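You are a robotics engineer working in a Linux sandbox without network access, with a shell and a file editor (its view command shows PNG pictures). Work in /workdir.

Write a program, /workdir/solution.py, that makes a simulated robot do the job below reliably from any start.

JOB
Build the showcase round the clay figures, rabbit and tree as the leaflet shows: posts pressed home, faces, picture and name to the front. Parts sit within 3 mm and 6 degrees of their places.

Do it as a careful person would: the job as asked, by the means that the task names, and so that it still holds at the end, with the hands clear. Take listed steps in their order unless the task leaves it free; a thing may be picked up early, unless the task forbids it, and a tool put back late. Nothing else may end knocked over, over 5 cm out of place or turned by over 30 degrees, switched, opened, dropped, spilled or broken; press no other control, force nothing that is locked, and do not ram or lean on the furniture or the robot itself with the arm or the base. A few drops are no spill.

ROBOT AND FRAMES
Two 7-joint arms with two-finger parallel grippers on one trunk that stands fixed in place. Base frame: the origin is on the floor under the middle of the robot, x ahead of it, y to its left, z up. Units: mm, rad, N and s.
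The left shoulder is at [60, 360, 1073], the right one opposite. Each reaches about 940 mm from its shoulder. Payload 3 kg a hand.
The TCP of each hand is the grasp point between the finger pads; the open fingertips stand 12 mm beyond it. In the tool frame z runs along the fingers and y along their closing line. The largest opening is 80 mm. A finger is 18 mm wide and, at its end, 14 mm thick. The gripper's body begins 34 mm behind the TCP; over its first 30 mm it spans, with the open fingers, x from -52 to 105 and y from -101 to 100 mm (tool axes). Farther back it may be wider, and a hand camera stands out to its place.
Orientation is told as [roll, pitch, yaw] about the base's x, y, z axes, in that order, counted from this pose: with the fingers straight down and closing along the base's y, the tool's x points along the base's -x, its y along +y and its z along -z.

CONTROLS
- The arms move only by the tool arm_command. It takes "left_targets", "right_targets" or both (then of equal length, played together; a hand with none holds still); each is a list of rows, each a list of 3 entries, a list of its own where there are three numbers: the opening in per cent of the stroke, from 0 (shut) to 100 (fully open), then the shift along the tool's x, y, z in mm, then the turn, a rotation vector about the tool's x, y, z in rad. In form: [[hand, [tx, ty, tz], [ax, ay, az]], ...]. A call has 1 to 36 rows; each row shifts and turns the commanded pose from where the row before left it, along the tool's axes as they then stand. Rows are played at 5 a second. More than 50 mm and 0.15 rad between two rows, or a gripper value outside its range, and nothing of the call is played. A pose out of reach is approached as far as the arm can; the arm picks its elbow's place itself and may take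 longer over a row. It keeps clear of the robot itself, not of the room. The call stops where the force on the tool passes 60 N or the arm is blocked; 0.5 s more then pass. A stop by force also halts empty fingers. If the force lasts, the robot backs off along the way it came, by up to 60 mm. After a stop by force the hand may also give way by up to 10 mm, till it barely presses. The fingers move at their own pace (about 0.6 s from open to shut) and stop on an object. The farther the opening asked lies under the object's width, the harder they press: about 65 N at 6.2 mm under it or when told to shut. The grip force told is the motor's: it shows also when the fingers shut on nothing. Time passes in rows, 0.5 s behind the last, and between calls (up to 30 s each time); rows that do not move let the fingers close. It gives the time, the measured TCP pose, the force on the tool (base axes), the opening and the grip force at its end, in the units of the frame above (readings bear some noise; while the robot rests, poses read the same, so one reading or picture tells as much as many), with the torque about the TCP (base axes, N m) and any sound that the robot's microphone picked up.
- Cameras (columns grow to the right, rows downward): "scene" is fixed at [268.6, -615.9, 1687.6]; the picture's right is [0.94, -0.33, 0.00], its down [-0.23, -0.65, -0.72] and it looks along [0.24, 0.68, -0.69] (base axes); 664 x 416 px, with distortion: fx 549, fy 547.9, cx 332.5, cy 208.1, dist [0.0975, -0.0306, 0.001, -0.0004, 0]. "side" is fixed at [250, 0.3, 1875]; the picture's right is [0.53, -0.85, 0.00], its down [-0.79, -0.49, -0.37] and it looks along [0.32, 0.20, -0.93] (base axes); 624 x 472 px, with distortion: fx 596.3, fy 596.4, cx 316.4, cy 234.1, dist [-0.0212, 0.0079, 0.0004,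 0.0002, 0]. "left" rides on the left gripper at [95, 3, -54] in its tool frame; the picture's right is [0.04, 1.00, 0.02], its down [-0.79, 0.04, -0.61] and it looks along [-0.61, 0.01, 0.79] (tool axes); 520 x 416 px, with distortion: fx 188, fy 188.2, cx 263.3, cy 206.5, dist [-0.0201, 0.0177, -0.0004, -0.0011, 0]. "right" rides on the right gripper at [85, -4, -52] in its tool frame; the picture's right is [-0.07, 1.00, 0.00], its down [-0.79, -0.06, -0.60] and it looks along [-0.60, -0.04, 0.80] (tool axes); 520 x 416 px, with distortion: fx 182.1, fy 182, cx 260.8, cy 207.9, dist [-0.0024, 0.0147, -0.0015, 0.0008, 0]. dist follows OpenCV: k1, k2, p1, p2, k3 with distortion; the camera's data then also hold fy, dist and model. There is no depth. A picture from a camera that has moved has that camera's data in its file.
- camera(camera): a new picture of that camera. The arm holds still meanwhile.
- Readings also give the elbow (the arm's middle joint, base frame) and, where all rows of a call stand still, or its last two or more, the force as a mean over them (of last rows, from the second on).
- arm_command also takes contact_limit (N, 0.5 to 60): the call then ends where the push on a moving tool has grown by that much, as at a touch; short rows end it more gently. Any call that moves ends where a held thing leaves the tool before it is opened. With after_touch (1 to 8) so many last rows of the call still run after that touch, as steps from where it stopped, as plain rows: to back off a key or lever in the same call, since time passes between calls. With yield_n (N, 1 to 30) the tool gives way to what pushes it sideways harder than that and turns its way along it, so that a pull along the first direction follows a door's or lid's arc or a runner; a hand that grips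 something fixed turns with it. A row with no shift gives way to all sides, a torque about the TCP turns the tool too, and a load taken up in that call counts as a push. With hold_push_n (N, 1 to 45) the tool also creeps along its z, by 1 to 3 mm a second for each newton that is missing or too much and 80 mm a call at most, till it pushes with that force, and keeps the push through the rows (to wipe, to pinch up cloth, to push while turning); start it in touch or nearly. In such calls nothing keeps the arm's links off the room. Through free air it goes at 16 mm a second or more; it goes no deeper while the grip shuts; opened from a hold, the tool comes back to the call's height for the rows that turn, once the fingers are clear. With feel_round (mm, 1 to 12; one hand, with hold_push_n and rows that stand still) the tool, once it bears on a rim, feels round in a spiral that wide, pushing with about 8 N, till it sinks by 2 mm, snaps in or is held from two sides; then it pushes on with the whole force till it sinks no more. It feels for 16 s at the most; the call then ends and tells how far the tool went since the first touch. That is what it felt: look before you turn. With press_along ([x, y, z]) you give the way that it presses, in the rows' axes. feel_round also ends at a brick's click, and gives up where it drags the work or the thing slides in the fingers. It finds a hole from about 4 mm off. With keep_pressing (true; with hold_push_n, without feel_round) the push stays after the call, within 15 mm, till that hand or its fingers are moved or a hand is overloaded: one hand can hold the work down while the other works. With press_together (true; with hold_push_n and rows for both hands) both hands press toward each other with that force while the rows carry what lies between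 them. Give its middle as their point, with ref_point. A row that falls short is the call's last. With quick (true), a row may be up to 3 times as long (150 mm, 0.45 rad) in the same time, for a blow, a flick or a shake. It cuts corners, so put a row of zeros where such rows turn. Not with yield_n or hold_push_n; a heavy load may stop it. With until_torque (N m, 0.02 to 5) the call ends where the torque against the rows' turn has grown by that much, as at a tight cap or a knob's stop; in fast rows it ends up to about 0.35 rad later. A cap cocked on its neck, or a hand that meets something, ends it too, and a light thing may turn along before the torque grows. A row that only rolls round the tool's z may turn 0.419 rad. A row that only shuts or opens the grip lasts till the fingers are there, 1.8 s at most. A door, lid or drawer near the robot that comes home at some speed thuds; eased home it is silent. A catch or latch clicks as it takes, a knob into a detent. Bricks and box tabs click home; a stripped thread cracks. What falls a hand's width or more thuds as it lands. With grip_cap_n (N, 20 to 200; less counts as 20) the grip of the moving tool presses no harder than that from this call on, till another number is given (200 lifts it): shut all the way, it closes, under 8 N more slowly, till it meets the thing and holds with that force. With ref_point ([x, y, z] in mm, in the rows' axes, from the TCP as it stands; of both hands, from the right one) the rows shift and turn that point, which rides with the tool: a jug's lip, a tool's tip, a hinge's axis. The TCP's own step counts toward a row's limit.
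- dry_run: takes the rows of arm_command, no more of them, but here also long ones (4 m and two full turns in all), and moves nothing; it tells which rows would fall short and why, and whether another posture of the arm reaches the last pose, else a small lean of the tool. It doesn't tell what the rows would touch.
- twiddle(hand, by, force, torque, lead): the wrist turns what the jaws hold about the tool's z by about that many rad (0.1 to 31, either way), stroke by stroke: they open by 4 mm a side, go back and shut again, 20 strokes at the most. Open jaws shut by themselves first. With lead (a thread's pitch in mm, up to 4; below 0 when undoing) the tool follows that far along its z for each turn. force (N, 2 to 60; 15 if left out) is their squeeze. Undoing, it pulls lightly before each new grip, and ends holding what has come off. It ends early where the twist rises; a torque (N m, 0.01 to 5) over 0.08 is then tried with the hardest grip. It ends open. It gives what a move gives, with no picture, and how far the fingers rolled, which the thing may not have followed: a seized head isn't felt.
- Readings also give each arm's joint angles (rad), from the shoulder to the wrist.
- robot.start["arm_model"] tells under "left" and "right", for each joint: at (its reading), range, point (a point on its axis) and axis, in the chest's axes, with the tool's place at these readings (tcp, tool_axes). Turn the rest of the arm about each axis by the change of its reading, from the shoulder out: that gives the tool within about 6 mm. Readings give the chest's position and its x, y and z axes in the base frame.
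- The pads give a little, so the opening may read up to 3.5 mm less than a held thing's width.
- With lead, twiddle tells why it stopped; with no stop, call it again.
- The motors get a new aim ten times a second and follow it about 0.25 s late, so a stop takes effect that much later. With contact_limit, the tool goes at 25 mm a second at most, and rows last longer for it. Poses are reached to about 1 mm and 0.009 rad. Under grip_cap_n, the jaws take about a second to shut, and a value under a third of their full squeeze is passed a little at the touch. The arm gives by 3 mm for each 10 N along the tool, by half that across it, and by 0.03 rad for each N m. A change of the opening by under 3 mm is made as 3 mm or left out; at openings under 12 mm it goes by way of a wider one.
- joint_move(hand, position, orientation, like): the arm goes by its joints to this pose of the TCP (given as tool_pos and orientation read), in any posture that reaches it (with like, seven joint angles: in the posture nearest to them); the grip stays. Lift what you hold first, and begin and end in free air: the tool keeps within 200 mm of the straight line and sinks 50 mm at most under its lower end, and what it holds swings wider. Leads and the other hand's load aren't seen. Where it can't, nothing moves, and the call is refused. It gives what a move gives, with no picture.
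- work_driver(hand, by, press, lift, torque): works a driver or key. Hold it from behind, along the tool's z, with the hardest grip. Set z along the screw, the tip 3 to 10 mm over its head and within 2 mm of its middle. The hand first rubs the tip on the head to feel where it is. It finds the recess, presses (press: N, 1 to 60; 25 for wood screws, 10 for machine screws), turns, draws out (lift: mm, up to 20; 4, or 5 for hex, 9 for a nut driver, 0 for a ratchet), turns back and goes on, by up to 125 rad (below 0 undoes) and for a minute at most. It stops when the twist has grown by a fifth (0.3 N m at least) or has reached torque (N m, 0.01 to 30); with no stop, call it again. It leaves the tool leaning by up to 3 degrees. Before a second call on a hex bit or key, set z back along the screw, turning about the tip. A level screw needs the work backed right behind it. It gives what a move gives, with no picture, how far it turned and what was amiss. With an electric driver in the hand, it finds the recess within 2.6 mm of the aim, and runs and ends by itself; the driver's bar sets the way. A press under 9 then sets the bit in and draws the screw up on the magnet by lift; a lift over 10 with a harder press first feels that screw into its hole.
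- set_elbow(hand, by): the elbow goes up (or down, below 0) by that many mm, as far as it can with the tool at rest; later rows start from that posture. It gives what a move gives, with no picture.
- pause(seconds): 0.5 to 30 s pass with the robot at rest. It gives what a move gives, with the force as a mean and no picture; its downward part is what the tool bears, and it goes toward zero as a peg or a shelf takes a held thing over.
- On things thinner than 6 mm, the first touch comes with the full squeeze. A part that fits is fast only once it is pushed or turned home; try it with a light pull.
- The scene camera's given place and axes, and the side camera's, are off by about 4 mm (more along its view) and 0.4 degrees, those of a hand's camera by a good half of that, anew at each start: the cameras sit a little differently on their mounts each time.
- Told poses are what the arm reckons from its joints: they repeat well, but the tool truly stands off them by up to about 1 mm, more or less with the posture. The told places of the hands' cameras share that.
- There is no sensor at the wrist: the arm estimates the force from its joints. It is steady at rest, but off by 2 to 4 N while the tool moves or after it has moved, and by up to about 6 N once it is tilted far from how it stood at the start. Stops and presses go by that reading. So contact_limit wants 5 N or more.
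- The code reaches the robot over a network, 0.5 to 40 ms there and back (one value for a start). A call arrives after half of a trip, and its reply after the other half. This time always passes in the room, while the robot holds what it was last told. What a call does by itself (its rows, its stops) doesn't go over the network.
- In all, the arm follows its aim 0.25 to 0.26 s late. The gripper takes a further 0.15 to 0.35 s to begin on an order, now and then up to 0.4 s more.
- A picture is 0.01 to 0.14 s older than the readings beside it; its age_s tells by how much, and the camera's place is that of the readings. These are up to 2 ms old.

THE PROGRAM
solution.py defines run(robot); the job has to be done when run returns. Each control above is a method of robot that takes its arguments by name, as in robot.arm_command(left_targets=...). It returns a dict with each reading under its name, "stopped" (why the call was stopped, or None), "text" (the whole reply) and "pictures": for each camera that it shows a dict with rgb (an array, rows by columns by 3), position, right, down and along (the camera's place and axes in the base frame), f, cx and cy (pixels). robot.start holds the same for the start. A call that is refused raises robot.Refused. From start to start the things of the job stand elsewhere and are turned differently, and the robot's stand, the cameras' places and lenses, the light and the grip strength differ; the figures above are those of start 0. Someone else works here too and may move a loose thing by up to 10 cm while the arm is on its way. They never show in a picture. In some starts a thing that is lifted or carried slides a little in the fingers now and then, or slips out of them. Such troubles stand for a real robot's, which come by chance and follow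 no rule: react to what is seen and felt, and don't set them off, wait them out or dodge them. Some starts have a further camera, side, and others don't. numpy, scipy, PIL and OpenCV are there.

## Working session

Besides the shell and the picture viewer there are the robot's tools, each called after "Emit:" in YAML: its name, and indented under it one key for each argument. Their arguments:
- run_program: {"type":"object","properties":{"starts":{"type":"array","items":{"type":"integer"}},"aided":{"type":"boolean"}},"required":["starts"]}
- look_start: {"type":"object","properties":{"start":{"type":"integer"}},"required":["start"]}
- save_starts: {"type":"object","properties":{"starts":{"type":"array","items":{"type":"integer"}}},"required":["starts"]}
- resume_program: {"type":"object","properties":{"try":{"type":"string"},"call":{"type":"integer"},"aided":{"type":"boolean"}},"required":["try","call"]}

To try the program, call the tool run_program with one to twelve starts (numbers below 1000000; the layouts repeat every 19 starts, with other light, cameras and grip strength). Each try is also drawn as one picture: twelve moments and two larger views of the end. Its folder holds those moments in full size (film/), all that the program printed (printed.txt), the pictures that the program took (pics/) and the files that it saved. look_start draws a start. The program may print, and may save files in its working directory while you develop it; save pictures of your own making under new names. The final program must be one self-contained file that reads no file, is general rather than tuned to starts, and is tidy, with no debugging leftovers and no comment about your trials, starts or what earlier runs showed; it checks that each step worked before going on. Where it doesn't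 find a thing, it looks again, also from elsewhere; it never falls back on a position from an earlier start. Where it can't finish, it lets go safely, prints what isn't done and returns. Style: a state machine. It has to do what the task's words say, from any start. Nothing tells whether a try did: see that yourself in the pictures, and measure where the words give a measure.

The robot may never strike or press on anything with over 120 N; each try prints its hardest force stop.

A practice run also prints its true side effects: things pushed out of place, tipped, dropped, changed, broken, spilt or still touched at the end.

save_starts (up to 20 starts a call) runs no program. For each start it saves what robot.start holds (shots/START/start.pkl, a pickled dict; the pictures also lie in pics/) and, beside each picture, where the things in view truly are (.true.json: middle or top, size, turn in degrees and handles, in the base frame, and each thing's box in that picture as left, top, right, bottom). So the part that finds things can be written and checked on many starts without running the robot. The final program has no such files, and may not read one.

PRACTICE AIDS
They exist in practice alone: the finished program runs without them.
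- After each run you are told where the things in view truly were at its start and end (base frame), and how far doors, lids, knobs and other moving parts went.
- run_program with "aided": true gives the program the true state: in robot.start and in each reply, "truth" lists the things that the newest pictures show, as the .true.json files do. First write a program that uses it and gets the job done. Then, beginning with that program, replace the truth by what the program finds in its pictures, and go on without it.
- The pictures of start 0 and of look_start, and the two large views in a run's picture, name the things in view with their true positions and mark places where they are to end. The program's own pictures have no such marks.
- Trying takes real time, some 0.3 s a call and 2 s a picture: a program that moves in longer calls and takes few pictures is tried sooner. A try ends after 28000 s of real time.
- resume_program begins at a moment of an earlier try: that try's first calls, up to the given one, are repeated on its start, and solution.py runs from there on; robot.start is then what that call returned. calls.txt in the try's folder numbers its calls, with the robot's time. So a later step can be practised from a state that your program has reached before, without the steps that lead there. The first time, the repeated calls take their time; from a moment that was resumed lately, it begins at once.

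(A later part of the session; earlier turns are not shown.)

```bash
cd /workdir && cat src/00_head.py src/10_vision.py src/20_arm.py
```

```text
import itertools
import math
from collections import namedtuple

import cv2
import numpy as np


from scipy import ndimage
# ---------------------------------------------------------------- pictures


def turn(vector):
    """Rotation matrix of a rotation vector."""
    return cv2.Rodrigues(np.asarray(vector, float))[0]


def turn_z(angle):
    c, s = math.cos(angle), math.sin(angle)
    return np.array([[c, -s, 0.0], [s, c, 0.0], [0.0, 0.0, 1.0]])


def wrap(angle, period=2 * math.pi):
    return (angle + period / 2) % period - period / 2


def unit(vectors):
    return vectors / np.maximum(np.linalg.norm(vectors, axis=-1, keepdims=True), 1e-9)


class Frame:
    """Where a thing stands: its origin and axes in the base frame, and its size against the drawing's."""

    def __init__(self, origin, axes, scale=1.0):
        self.origin, self.axes, self.scale = np.array(origin, float), np.array(axes, float), scale

    @property
    def yaw(self):
        return math.atan2(self.axes[1, 0], self.axes[0, 0])

    def to_base(self, points):
        return self.origin + self.scale * np.asarray(points, float) @ self.axes.T

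    def to_local(self, points):
        return (np.asarray(points, float) - self.origin) @ self.axes / self.scale

    def child(self, place, yaw=0.0, lean=(0.0, 0.0)):
        return Frame(self.to_base(place), self.axes @ turn([lean[0], lean[1], 0]) @ turn_z(yaw), self.scale)

    def carry(self, inner):
        """The frame that is given in this one's axes, in the base frame."""
        return Frame(self.to_base(inner.origin), self.axes @ inner.axes, self.scale * inner.scale)

    def inverse(self):
        return Frame(self.to_local(np.zeros(3)), self.axes.T, 1 / self.scale)

    def edges(self, rows):
        return np.c_[self.to_base(rows[:, :3]), rows[:, 3:6] @ self.axes.T, rows[:, 6:9] @ self.axes.T]


class Shot:
    """A picture with its camera. fix corrects the told place and axes, in the camera's axes."""

    def __init__(self, picture, fix=None):
        self.rgb = np.asarray(picture["rgb"], np.float32)
        u, _, vt = np.linalg.svd([picture["right"], picture["down"], picture["along"]])
        self.told_axes = u @ vt
        self.told_place = np.array(picture["position"], float)
        self.focal = np.array([picture["f"], picture.get("fy", picture["f"])], float)
        self.centre = np.array([picture["cx"], picture["cy"]], float)
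        self.dist = np.array(picture.get("dist", np.zeros(5)), float)
        self.free = np.ones(self.rgb.shape[:2], np.uint8)
        self.tool, self.opening, self.tone, self.maps = None, None, None, {}
        self.correct(np.zeros(6) if fix is None else fix)

    def correct(self, fix):
        self.place = self.told_place + self.told_axes.T @ fix[:3]
        self.axes = turn(fix[3:6]) @ self.told_axes

    def project(self, points):
        q = (np.asarray(points, float) - self.place) @ self.axes.T
        depth = np.maximum(q[..., 2], 1.0)
        x, y = np.clip(q[..., 0] / depth, -3, 3), np.clip(q[..., 1] / depth, -3, 3)
        k1, k2, p1, p2, k3 = self.dist
        r = np.minimum(x * x + y * y, 4.0)
        gain = 1 + r * (k1 + r * (k2 + r * k3))
        u = x * gain + 2 * p1 * x * y + p2 * (r + 2 * x * x)
        v = y * gain + p1 * (r + 2 * y * y) + 2 * p2 * x * y
        return np.stack([u, v], -1) * self.focal + self.centre

    def rays(self, pixels):
        matrix = np.array([[self.focal[0], 0, self.centre[0]], [0, self.focal[1], self.centre[1]], [0, 0, 1]])
        flat = cv2.undistortPoints(np.asarray(pixels, float).reshape(-1, 1, 2), matrix, self.dist)[:, 0]
        return unit(np.c_[flat, np.ones(len(flat))] @ self.axes)

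    def holds(self, pixels):
        """Which pixels lie in the picture."""
        return np.all((pixels >= 2) & (pixels < np.array(self.free.shape[::-1]) - 3), -1)

    def shows(self, pixels):
        """Which pixels lie in the picture and are not covered by the hand."""
        inside = self.holds(pixels)
        at = np.rint(pixels * inside[..., None]).astype(int)
        return inside & (self.free[at[..., 1], at[..., 0]] > 0)

    def sample(self, pixels, image=None):
        image = self.rgb if image is None else image
        flat = np.asarray(pixels, np.float32).reshape(-1, 2)
        padded = np.zeros((-(-len(flat) // 1024) * 1024, 2), np.float32)
        padded[:len(flat)] = flat
        out = cv2.remap(image, padded.reshape(-1, 1024, 2), None, cv2.INTER_CUBIC, borderMode=cv2.BORDER_REPLICATE)
        return out.reshape((-1,) + image.shape[2:])[:len(flat)].reshape(pixels.shape[:-1] + image.shape[2:])


# An edge model is an array with a row for each point: its place, the edge's direction there,
# and a direction toward the darker side (zero where that is not known).


def line(a, b, count, dark=(0, 0, 0), trim=0.08):
    a, b = np.asarray(a, float), np.asarray(b, float)
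    t = np.linspace(trim, 1 - trim, count)[:, None]
    return np.c_[a + t * (b - a), np.tile(np.r_[unit(b - a), dark], (count, 1))]


def oblong(x, y, z, width, depth, counts, dark_inside=0, trim=0.08):
    w, d = width / 2, depth / 2
    rows = []
    for s in (-1, 1):
        rows.append(line((x - w, y + s * d, z), (x + w, y + s * d, z), counts[0], (0, -s * dark_inside, 0), trim))
        rows.append(line((x + s * w, y - d, z), (x + s * w, y + d, z), counts[1], (-s * dark_inside, 0, 0), trim))
    return np.vstack(rows)


def ring(x, y, z, radius, count, dark_inside=0):
    a = (np.arange(count) + 0.5) * 2 * math.pi / count
    out = np.c_[np.cos(a), np.sin(a), np.zeros(count)]
    return np.c_[(x, y, z) + radius * out, -out[:, 1], out[:, 0], out[:, 2], -dark_inside * out]


def find_edges(shot, edges, reach, least):
    """Looks across each model edge for the picture's edge: normals, places and whether one was found."""
    at = shot.project(edges[:, :3])
    along = unit(shot.project(edges[:, :3] + 0.5 * edges[:, 3:6]) - at)
    across = np.c_[-along[:, 1], along[:, 0]]
    sign = np.sign(np.round(np.sum((shot.project(edges[:, :3] + 0.5 * edges[:, 6:9]) - at) * across, 1), 3))
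    steps = np.arange(-reach - 1.5, reach + 1.6, 0.5)
    spots = at[:, None, None] + steps[:, None, None] * across[:, None, None]
    profile = shot.sample(spots + np.array([-1.2, 0, 1.2])[:, None] * along[:, None, None]).mean(2)
    slope = (profile[:, 4:] + profile[:, 3:-1] - profile[:, 1:-3] - profile[:, :-4]) / 3
    steps = steps[2:-2]
    strength = np.where(sign[:, None] == 0, np.sqrt((slope ** 2).mean(2)), -sign[:, None] * slope.mean(2))
    mid = strength[:, 1:-1]
    peaks = np.where((mid >= strength[:, :-2]) & (mid > strength[:, 2:]), mid, 0)
    best = np.argmax(peaks * np.exp(-0.5 * (steps[1:-1] / reach) ** 2), 1)
    rows = np.arange(len(at))
    a, b, c = (strength[rows, best + i] for i in range(3))
    shift = steps[best + 1] + 0.25 * np.clip((c - a) / np.maximum(2 * b - a - c, 1e-6), -1, 1)
    found = (peaks[rows, best] > least) & shot.holds(at)
    return across, at + shift[:, None] * across, found


Fit = namedtuple("Fit", "x share rms spread")


def fit_edges(shots, model, start, spread, reaches=(5, 3, 2), least=2.0, visible=None, prior=None):
    """Fits the numbers of model(x, shot) to the edges in the shots; spread says how far each may stray."""
    x, spread = np.array(start, float), np.array(spread, float)
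    prior = x.copy() if prior is None else np.array(prior, float)
    for reach in reaches:
        targets, wanted = [], 0
        for shot in shots:
            edges = model(x, shot)
            across, place, found = find_edges(shot, edges, reach, least)
            pixels = shot.project(edges[:, :3])
            seen = shot.shows(pixels) if visible is None else shot.holds(pixels) & visible(x, shot, edges)
            wanted += seen.sum()
            targets.append((across, place, found & seen))

        def misses(values):
            parts = []
            for shot, (across, place, use) in zip(shots, targets):
                points = model(values, shot)[use, :3]
                parts.append(np.sum((shot.project(points) - place[use]) * across[use], 1))
            return np.concatenate(parts)

        miss = misses(x)
        jacobian = np.array([misses(x + step) - miss for step in np.diag(spread * 1e-3)]).T * 1e3
        change = np.zeros(len(x))
        for width in (reach, reach / 2, reach / 4, reach / 5):
            weight = 1 / (1 + ((miss + jacobian @ change) / width) ** 2) ** 2
            normal = jacobian.T @ (jacobian * weight[:, None]) + np.eye(len(x))
            change = -np.linalg.solve(normal, jacobian.T @ (weight * miss) + (x - prior) / spread)
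        x = x + change * spread
    miss = misses(x)
    good = np.abs(miss) < 0.8
    rms = float(np.sqrt(np.mean(miss[good] ** 2))) if good.any() else 9.0
    return Fit(x, good.sum() / max(wanted, 12), rms, np.sqrt(np.diag(np.linalg.inv(normal))) * spread)


# ---------------------------------------------------------------- arms

# A pose is [x, y, z, yaw, lean_x, lean_y]: the tool is turned about the vertical by yaw,
# which is not wrapped, and then leant by a level rotation vector.

FINGERS_DOWN = np.diag([-1.0, 1.0, -1.0])
UP = np.array([0.0, 0.0, 1.0])
STROKE = 80.0


class Trouble(Exception):
    """A step did not work out."""


def axes_of(pose):
    return turn([pose[4], pose[5], 0]) @ turn_z(pose[3]) @ FINGERS_DOWN


def lean_toward(direction):
    """The level rotation vector that turns the vertical into this direction."""
    pivot = np.cross(UP, direction)
    return unit(pivot) * math.atan2(np.linalg.norm(pivot), direction[2])


def pose_of(place, axes, near_yaw=0.0):
    lean = lean_toward(-axes[:, 2])
    rest = turn(-lean) @ axes @ FINGERS_DOWN
    return np.r_[place, near_yaw + wrap(math.atan2(rest[1, 0], rest[0, 0]) - near_yaw), lean[:2]]


def frame_of(pose):
    return Frame(pose[:3], axes_of(pose))


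def shifted(pose, shift):
    return np.r_[pose[:3] + shift, pose[3:]]


def at_height(pose, z):
    return np.r_[pose[:2], z, pose[3:]]


def nearest_on(path, pose):
    """The pose on the path that lies nearest to the given one."""
    weights = np.array([1, 1, 1, 100, 100, 100])
    starts, ways = np.array(path[:-1]) * weights, np.diff(path, axis=0) * weights
    shares = np.sum((pose * weights - starts) * ways, 1) / np.maximum(np.sum(ways ** 2, 1), 1e-9)
    nearest = starts + np.clip(shares, 0, 1)[:, None] * ways
    return nearest[np.argmin(np.linalg.norm(nearest - pose * weights, axis=1))] / weights


def corners(low, high):
    return np.array(list(itertools.product(*zip(low, high))), float)


def finger_edges(opening):
    """The edges of the pads that the hand's own camera sees, in the tool's axes."""
    rows = []
    for s in (-1, 1):
        inner, back, outer = (s * (opening / 2 + d) for d in (0, 9.37, 14.28))
        rows += [line((8.8, back, -5.4), (8.8, back, 9.75), 8, (0, -s, 0), 0.15),
                 line((8.8, inner, 9.75), (8.8, back, 9.75), 5, (0, 0, -1), 0.25),
                 line((-8.8, inner, -5.4), (-8.8, back, -5.4), 5, (1, 0, 0), 0.25),
                 line((8.8, outer, -5.4), (8.8, outer, 9.75), 5, trim=0.15)]
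    return np.vstack(rows)


class Arm:
    """One arm with its gripper and camera."""

    def __init__(self, robot, side):
        self.robot, self.side = robot, side
        self.sign = 1 if side == "left" else -1
        model = robot.start["arm_model"][side]
        joints = np.array(model["point"], float)
        self.shoulder = joints[0] + robot.start["chest position"]
        self.span = np.linalg.norm(joints[3] - joints[0]) + np.linalg.norm(joints[4] - joints[3])
        to_wrist = np.array(model["tool_axes"]) @ (joints[4] - model["tcp"])
        self.wrist_back, self.wrist_aside = -to_wrist[2], math.hypot(*to_wrist[:2])
        self.pose = np.zeros(6)
        self.take(robot.start)
        self.aim = self.pose.copy()
        self.asked = min(self.opening, STROKE)
        self.fix = np.zeros(6)
        self.mounts, self.tones = [], []
        self.rest = np.array([380.0, self.sign * 470.0, self.shoulder[2] - 20, 0, 0, 0])

    def take(self, reply):
        def read(name):
            return np.array(reply[f"{self.side}_{name}"], float)

        roll, pitch, yaw = read("orientation")
        axes = turn_z(yaw) @ turn([0, pitch, 0]) @ turn([roll, 0, 0]) @ FINGERS_DOWN
        self.pose = pose_of(read("tool_pos"), axes, self.pose[3])
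        self.force, self.torque = read("contact_force"), read("torque")
        self.opening = float(read("opening"))
        self.reply = reply

    def slack(self, pose):
        """How far the arm is from being fully stretched at this pose."""
        back = -axes_of(pose)[:, 2]
        way = self.shoulder - pose[:3] - self.wrist_back * back
        along = way @ back
        return self.span - math.hypot(along, np.linalg.norm(way - along * back) - self.wrist_aside)

    def easy_yaw(self, place):
        """The yaw at which the last joint is in the middle of its range."""
        way = place[:2] - self.shoulder[:2]
        return math.atan2(way[1], way[0]) - self.sign * math.pi / 4

    def pose_for(self, tool):
        return pose_of(tool.origin, tool.axes, self.easy_yaw(tool.origin))

    def within_reach(self, pose, slack=22.0):
        """The pose, leant toward the shoulder no more than it takes to reach it."""
        pose = np.array(pose, float)
        step = 0.03 * np.cross(UP, unit((self.shoulder - pose[:3]) * [1, 1, 0]))[:2]
        for _ in range(18):
            if self.slack(pose) < slack:
                pose[4:] += step
        while self.slack(pose) < slack:
            pose[:2] += 5 * unit(self.shoulder[:2] - pose[:2])
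        return pose

    def play(self, path, **options):
        """Sends the poses as rows, one each; returns why the arm stopped early, if it did."""
        for first in range(0, len(path), 36):
            rows, last, part = [], self.aim, path[first:first + 36]
            for pose in part:
                axes = axes_of(last)
                rows.append([100 * self.asked / STROKE, (axes.T @ (pose[:3] - last[:3])).tolist(),
                             cv2.Rodrigues(axes.T @ axes_of(pose))[0].ravel().tolist()])
                last = pose
            reply = self.robot.arm_command(**{f"{self.side}_targets": rows}, **options)
            self.pose[3] = (self.aim[3] + last[3]) / 2
            self.take(reply)
            self.aim = nearest_on([self.aim, *part], self.pose) if reply["stopped"] else np.array(last, float)
            if reply["stopped"]:
                return reply["stopped"]
        return None

    def path(self, *poses, step=40.0, eased=True):
        rows, last = [], self.aim
        for pose in poses:
            way = np.asarray(pose, float) - last
            size = max(np.linalg.norm(way[:3]) / step, (abs(way[3]) + np.linalg.norm(way[4:])) / 0.14)
            count = max(1, math.ceil(size))
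            shares = np.r_[0.4, np.ones(count), 0.4] if eased and count > 1 else np.ones(count)
            rows += [last + way * t for t in np.cumsum(shares) / shares.sum()]
            last = rows[-1]
        return rows

    def move(self, *poses, step=40.0, settle=0):
        """Goes through free air along the poses and stands still for some rows."""
        rows = self.path(*poses, step=step)
        stopped = self.play(rows + [rows[-1]] * settle)
        miss = self.pose - rows[-1]
        if stopped or np.linalg.norm(miss[:3]) > 6 or np.linalg.norm(miss[3:]) > 0.06:
            self.aim = self.pose.copy()
            raise Trouble(f"the {self.side} arm did not get there ({stopped or 'it fell short'})")
        self.aim += 0.3 * miss

    def feel(self, pose, limit=7.0, step=5.0):
        """Goes toward the pose till it touches something; tells whether it did."""
        return bool(self.play(self.path(pose, step=step, eased=False) + [pose], contact_limit=limit))

    def grip(self, opening, force=None):
        self.asked = float(np.clip(opening, 0, STROKE))
        self.play([self.aim] * 2, **({} if force is None else {"grip_cap_n": force}))

    def look(self):
        """A picture of the hand's camera, with the fingers masked and the tool's pose beside it."""
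        shot = Shot(self.robot.camera(camera=self.side)["pictures"][self.side], self.fix)
        self.mounts.append(shot.told_axes @ np.c_[axes_of(self.pose), self.pose[:3] - shot.told_place])
        mount = np.mean(self.mounts, 0)
        u, _, vt = np.linalg.svd(shot.told_axes.T @ mount[:, :3])
        shot.tool = Frame(shot.told_place + shot.told_axes.T @ mount[:, 3], u @ vt)
        self.tones.append(shot.rgb.mean((0, 1)))
        shot.opening, shot.tone = self.opening, np.mean(self.tones[:2], 0)
        half = self.opening / 2
        for s in (-1, 1):
            pad = corners((-10, half - 2, -8), (10, half + 17, 12))
            shank = np.vstack([corners((-11, half + 4, -6), (11, half + 18, -6)),
                               corners((-12, half + 9, -38), (12, half + 29, -21))])
            for body in (pad, shank):
                outline = shot.project(shot.tool.to_base(body * [1, s, 1]))
                cv2.fillConvexPoly(shot.free, cv2.convexHull(np.rint(outline).astype(np.int32)), 0)
        palm = shot.project(shot.tool.to_base(corners((-20, -100, -60), (22, 100, -33))))
        cv2.fillConvexPoly(shot.free, cv2.convexHull(np.rint(palm).astype(np.int32)), 0)
        return shot
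```

```bash
cd /workdir && cat src/30_plinth.py src/40_survey.py src/50_plan.py
```

```text
# ---------------------------------------------------------------- the plinth

# The kit's drawing, in mm at scale 1. The board's frame has its origin under the plinth's middle,
# x to the right as seen from the front, y to the back and z up.

PLINTH_TOP = 22.0
HOLES = [(-75, 60), (75, 60), (-75, -40), (75, -40)]
SLOT = (0, -62)
SEATS = {"pink figure": (-42, 2), "purple figure": (0, 2), "rabbit": (44, -13), "tree": (44, 32)}
PLINTH_EDGES = np.vstack(
    [oblong(x, y, PLINTH_TOP, 8.5, 8.5, (3, 3), 1, 0.3) for x, y in HOLES]
    + [oblong(*SLOT, PLINTH_TOP, 60.9, 4.55, (10, 0), 1, 0.1), oblong(*SLOT, PLINTH_TOP, 60.9, 4.55, (0, 2), 1, 0.45)]
    + [ring(x, y, PLINTH_TOP, 16.5, 16, 1) for x, y in SEATS.values()])


def plan_view(shot, frame, xs, ys, z):
    """The picture as it would look from above on a level plane, and where it shows that plane."""
    x, y = np.meshgrid(xs, ys)
    pixels = shot.project(frame.to_base(np.stack([x, y, np.full(x.shape, z)], -1)))
    return shot.sample(pixels), shot.shows(pixels)


def dark_spots(view, valid, size):
    """How much darker than its surroundings each small spot of the view is."""
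    light = np.log(np.maximum(view.mean(2), 0) + 12)
    disc = cv2.getStructuringElement(cv2.MORPH_ELLIPSE, (size, size))
    depth = cv2.morphologyEx(light, cv2.MORPH_BLACKHAT, disc) * valid
    return cv2.GaussianBlur(np.minimum(depth, 0.8).astype(np.float32), (0, 0), 1.0)


def slid(image, shift):
    """The image read at each pixel plus the shift."""
    matrix = np.array([[1, 0, shift[0]], [0, 1, shift[1]]], float)
    return cv2.warpAffine(image, matrix, image.shape[::-1], flags=cv2.INTER_LINEAR | cv2.WARP_INVERSE_MAP)


def spot_plinth(shot, z, middle, span):
    """Searches a level plane for the pattern of four holes and a slot: score, holes' pixels and middle."""
    cell = 2.0
    xs, ys = (np.arange(m - s, m + s, cell) for m, s in zip(middle, span))
    spots = dark_spots(*plan_view(shot, Frame(np.zeros(3), np.eye(3)), xs, ys, z), 9)
    marks = np.array(HOLES + [(x, SLOT[1]) for x in (-22, 0, 22)], float)
    plain = np.array([(-75, 10), (75, 10), (-35, 60), (0, 60), (-35, -40), (0, -40), (35, -45), (-55, -62), (55, -62)])
    best = (-1.0, None)
    for yaw in np.radians(np.arange(-120, -59, 2.0)):
        for scale in np.arange(0.84, 1.15, 0.03):
            form = scale * turn_z(yaw)[:2, :2]
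            layers = np.array([slid(spots, form @ mark / cell) for mark in marks])
            clutter = np.mean([slid(spots, form @ mark / cell) for mark in plain], 0)
            score = (layers.mean(0) + layers.min(0)) / 2 - clutter
            row, column = np.unravel_index(np.argmax(score), score.shape)
            if score[row, column] > best[0]:
                best = (float(score[row, column]), marks[:4] @ form.T + (xs[column], ys[row]))
    return best[0], shot.project(np.c_[best[1], np.full(4, z)]), best[1].mean(0)


def board_from_sightings(sightings):
    """The board's frame from the holes' pixels in two or more pictures."""
    holes = []
    for index in range(4):
        normal, target = np.zeros((3, 3)), np.zeros(3)
        for shot, pixels in sightings:
            ray = shot.rays(pixels[index])[0]
            across = np.eye(3) - np.outer(ray, ray)
            normal, target = normal + across, target + across @ shot.place
        holes.append(np.linalg.solve(normal, target))
    holes = np.array(holes)
    seen, drawn = holes[:, :2] @ [1, 1j], np.array(HOLES) @ [1, 1j]
    form = np.vdot(drawn - drawn.mean(), seen) / np.sum(np.abs(drawn - drawn.mean()) ** 2)
    origin = seen.mean() - form * drawn.mean()
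    return Frame((origin.real, origin.imag, holes[:, 2].mean() - PLINTH_TOP * abs(form)),
                 turn_z(np.angle(form)), abs(form))


def camera_shift(shots):
    """A first fix for a hand's camera: the shift that best lays the drawn fingers on the seen ones."""
    across = np.arange(-7, 7.1, 0.5)
    shifts = np.array(list(itertools.product(across, across, np.arange(-10, 10.1, 1.0))))
    score = 0
    for shot in shots:
        shot.correct(np.zeros(6))
        edges = shot.tool.edges(finger_edges(shot.opening))
        light = np.log(cv2.GaussianBlur(shot.rgb.mean(2), (0, 0), 0.7) + 10)
        points = edges[:, :3] - (shifts @ shot.axes)[:, None]
        outside, inside = (shot.sample(shot.project(points + s * edges[:, 6:9]), light) for s in (-0.9, 0.9))
        score = score + np.clip(outside - inside, -0.2, 0.5).mean(1)
    return np.r_[shifts[np.argmax(score)], 0, 0, 0]


def calibrate(shots, board, fix, reaches):
    """Fits the board's frame and the camera's seat on the hand to the plinth's and the fingers' edges."""
    def board_at(x):
        top = board.child((x[0], x[1], PLINTH_TOP + x[2]), x[3], x[4:6])
        return Frame(top.origin, top.axes, x[6]).child((0, 0, -PLINTH_TOP))

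    def model(x, shot):
        shot.correct(x[7:])
        return np.vstack([board_at(x).edges(PLINTH_EDGES), shot.tool.edges(finger_edges(shot.opening))])

    def visible(x, shot, edges):
        return shot.shows(shot.project(edges[:, :3])) | (np.arange(len(edges)) >= len(PLINTH_EDGES))

    board = Frame(board.origin, turn_z(board.yaw), board.scale)
    spread = [10, 10, 10, 0.05, 0.002, 0.002, 0.03, 4, 4, 8, 0.008, 0.008, 0.008]
    start = np.r_[np.zeros(6), board.scale, np.zeros(6)]
    fit = fit_edges(shots, model, np.r_[start[:7], fix], spread, reaches, visible=visible, prior=start)
    return board_at(fit.x), fit.x[7:], fit


def sight_plinth(arm, guesses):
    """Looks down from above each guess in turn till two pictures agree on where the plinth is."""
    height = arm.rest[2] - 30
    plane = height - 250
    for guess in guesses:
        sightings = []
        for aside in (30, 110, -40):
            arm.move(arm.within_reach([min(guess[0] - 50, 620), guess[1] + arm.sign * aside, height, 0, 0, 0]), settle=2)
            shot = arm.look()
            score, pixels, place = spot_plinth(shot, plane, guess, (220, 320))
            if score > 0.28:
                sightings.append((shot, pixels))
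                guess = place
            if len(sightings) >= 2:
                board = board_from_sightings(sightings[-2:])
                if 0.8 < board.scale < 1.15:
                    yield board, [shot for shot, _ in sightings[-2:]]


def view_pose(arm, board, place, yaw, lean=0.0):
    """A pose with the TCP at a place of the board; yaw 0 looks to the back, lean makes the view flatter."""
    yaw += board.yaw + math.pi / 2
    return arm.within_reach(np.r_[board.to_base(place), yaw, lean * math.sin(yaw), -lean * math.cos(yaw)])


def survey(arm, guesses):
    """Finds the plinth with this hand's camera and learns how that camera sits on the hand."""
    for board, shots in sight_plinth(arm, guesses):
        board, fix, fit = calibrate(shots, board, camera_shift(shots), (6, 4, 2))
        if fit.share < 0.4:
            continue
        views = [((0, 10, 190), 0.0), ((0, 10, 135), 0.0), ((0, 0, 135), -1.3 * arm.sign), ((0, -25, 135), -2.5 * arm.sign)]
        for place, yaw in views:
            arm.fix = fix
            arm.move(view_pose(arm, board, place, yaw), settle=3)
            shots.append(arm.look())
            board, fix, fit = calibrate(shots, board, fix, (5, 3, 2))
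            if fit.share < 0.5:
                break
        else:
            arm.fix, arm.board = fix, board
            return fit
    raise Trouble("the plinth was not found")


# ---------------------------------------------------------------- room for the hand

# A thing's bulk is a set of upright prisms with rounded corners: half width, half depth, radius, height.

DOLL_BULK = [(0, 0, 16, 45), (0, 0, 14, 70), (0, 0, 6, 81)]
RABBIT_BULK = [(0, 0, 15, 6), (0, 0, 12, 36), (0, 0, 8, 50)]
TREE_BULK = [(0, 0, 20, 32), (0, 0, 17, 52), (0, 0, 12, 70), (0, 0, 5, 85)]
POST_BULK = [(8, 8, 0, 100), (0, 0, 3, 108)]
LID_BULK = [(85, 60, 0, 6), (0, 0, 11, 25)]
PLATE_BULK = [(30, 2, 0, 26)]

# What stays put, as x, y, yaw and a prism: table, board, plinth, the two racks and the clutter at the back.
FIXTURES = [(0, 300, 0, 900, 500, 0, -11), (5, 30, 0, 290, 125, 0, 0), (0, 0, 0, 90, 75, 0, PLINTH_TOP),
            (-195, 67, 0, 35, 80, 0, 15), (205, 134, 0, 85, 12, 0, 14),
            (-620, 360, 0, 300, 300, 0, 50), (650, 350, 0, 300, 300, 0, 50)]
LEAFLET_FOOT, LEAFLET_NORMAL = np.array([0, 193, -12]), np.array([0, -0.892, 0.451])

Grasp = namedtuple("Grasp", "point yaw pitch opening cost")


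def box_points(low, high, step):
    """Points on the faces of a box."""
    sides = [np.linspace(a, b, max(2, math.ceil((b - a) / step) + 1)) for a, b in zip(low, high)]
    points = np.array(list(itertools.product(*sides)))
    return points[np.any((points == low) | (points == high), 1)]


FINGER_POINTS = np.vstack([box_points((-9, 0, -8), (9, 14.5, 12), 5), box_points((-10, 6, -16), (10, 21, -14), 5),
                           box_points((-11, 11, -34), (11, 27, -23), 6)])
BODY_POINTS = np.vstack([box_points((-21, -101, -70), (21, 101, -35), 12), box_points((-32, -101, -110), (32, 101, -80), 30),
                         box_points((-53, -18, -83), (-30, 18, -45), 10), box_points((80, -20, -60), (104, 20, -46), 10),
                         box_points((68, -20, -86), (116, 20, -60), 12), box_points((-70, -70, -270), (70, 70, -112), 45)])


def held_by(grasp, scale):
    """The thing's frame in the tool's axes."""
    axes = (turn_z(grasp.yaw + math.pi / 2) @ turn([0, -grasp.pitch, 0]) @ FINGERS_DOWN).T
    return Frame(-scale * axes @ grasp.point, axes, scale)


def prisms(frame, bulk):
    return [(*frame.origin[:2], frame.yaw, *shape[:3], frame.origin[2] + shape[3]) for shape in bulk]


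def gap_to(points, solids):
    """The least distance from the points to the prisms."""
    x, y, yaw, width, depth, radius, top = np.array(solids, float).T[:, :, None]
    flat = (points[:, 0] - x + 1j * (points[:, 1] - y)) * np.exp(-1j * yaw)
    dx, dy = np.abs(flat.real) - width, np.abs(flat.imag) - depth
    aside = np.hypot(np.maximum(dx, 0), np.maximum(dy, 0)) + np.minimum(np.maximum(dx, dy), 0) - radius
    above = points[:, 2] - top
    return np.min(np.hypot(np.maximum(aside, 0), np.maximum(above, 0)) + np.minimum(np.maximum(aside, above), 0))


def clearance(arm, pose, opening, solids, own=()):
    """How near the hand comes to anything at this pose; the fingers may touch what it is to hold."""
    tool = arm.board.inverse().carry(frame_of(pose))
    fingers = tool.to_base(np.vstack([(FINGER_POINTS + (0, opening / 2, 0)) * (1, s, 1) for s in (-1, 1)]))
    body = tool.to_base(BODY_POINTS)
    leaflet = np.min((body - LEAFLET_FOOT) @ LEAFLET_NORMAL) - 5
    return arm.board.scale * min(gap_to(fingers, solids), gap_to(body, [*solids, *own]) - 2, leaflet)


def strain(arm, pose, opening, solids, own, rise):
    """What speaks against this pose; infinite where the arm cannot take it and rise from it."""
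    twist = abs(pose[3] - arm.easy_yaw(pose))
    slack = min(arm.slack(pose), arm.slack(shifted(pose, rise * UP)))
    if twist > 2.5 or slack < 10:
        return math.inf
    room = clearance(arm, pose, opening, solids, own)
    if room < 1:
        return math.inf
    return 0.1 * twist + max(twist - 1.8, 0) + max(35 - slack, 0) / 15 + max(9 - room, 0) ** 2 / 12


def choose_grasp(arms, grasps, source, targets, bulk, solids, rises=(60, 40)):
    """The arm, grasp and target that take the thing from its source with the least strain, or None."""
    def cost_at(arm, grasp, frame, rise):
        pose = arm.pose_for(arm.board.carry(frame).carry(held_by(grasp, arm.board.scale).inverse()))
        return strain(arm, pose, grasp.opening, solids, prisms(frame, bulk), rise)

    picks = [(0.5 * rank + grasp.cost + 3 * abs(grasp.pitch) + cost_at(arm, grasp, source, rises[0]), arm, grasp)
             for rank, arm in enumerate(arms) for grasp in grasps]
    least, best = math.inf, None
    for cost, arm, grasp in sorted(picks, key=lambda pick: pick[0]):
        if cost >= least:
            break
        for extra, target in targets:
            if cost + extra < least:
                total = cost + extra + cost_at(arm, grasp, target, rises[1])
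                if total < least:
                    least, best = total, (arm, grasp, target)
    return best
```

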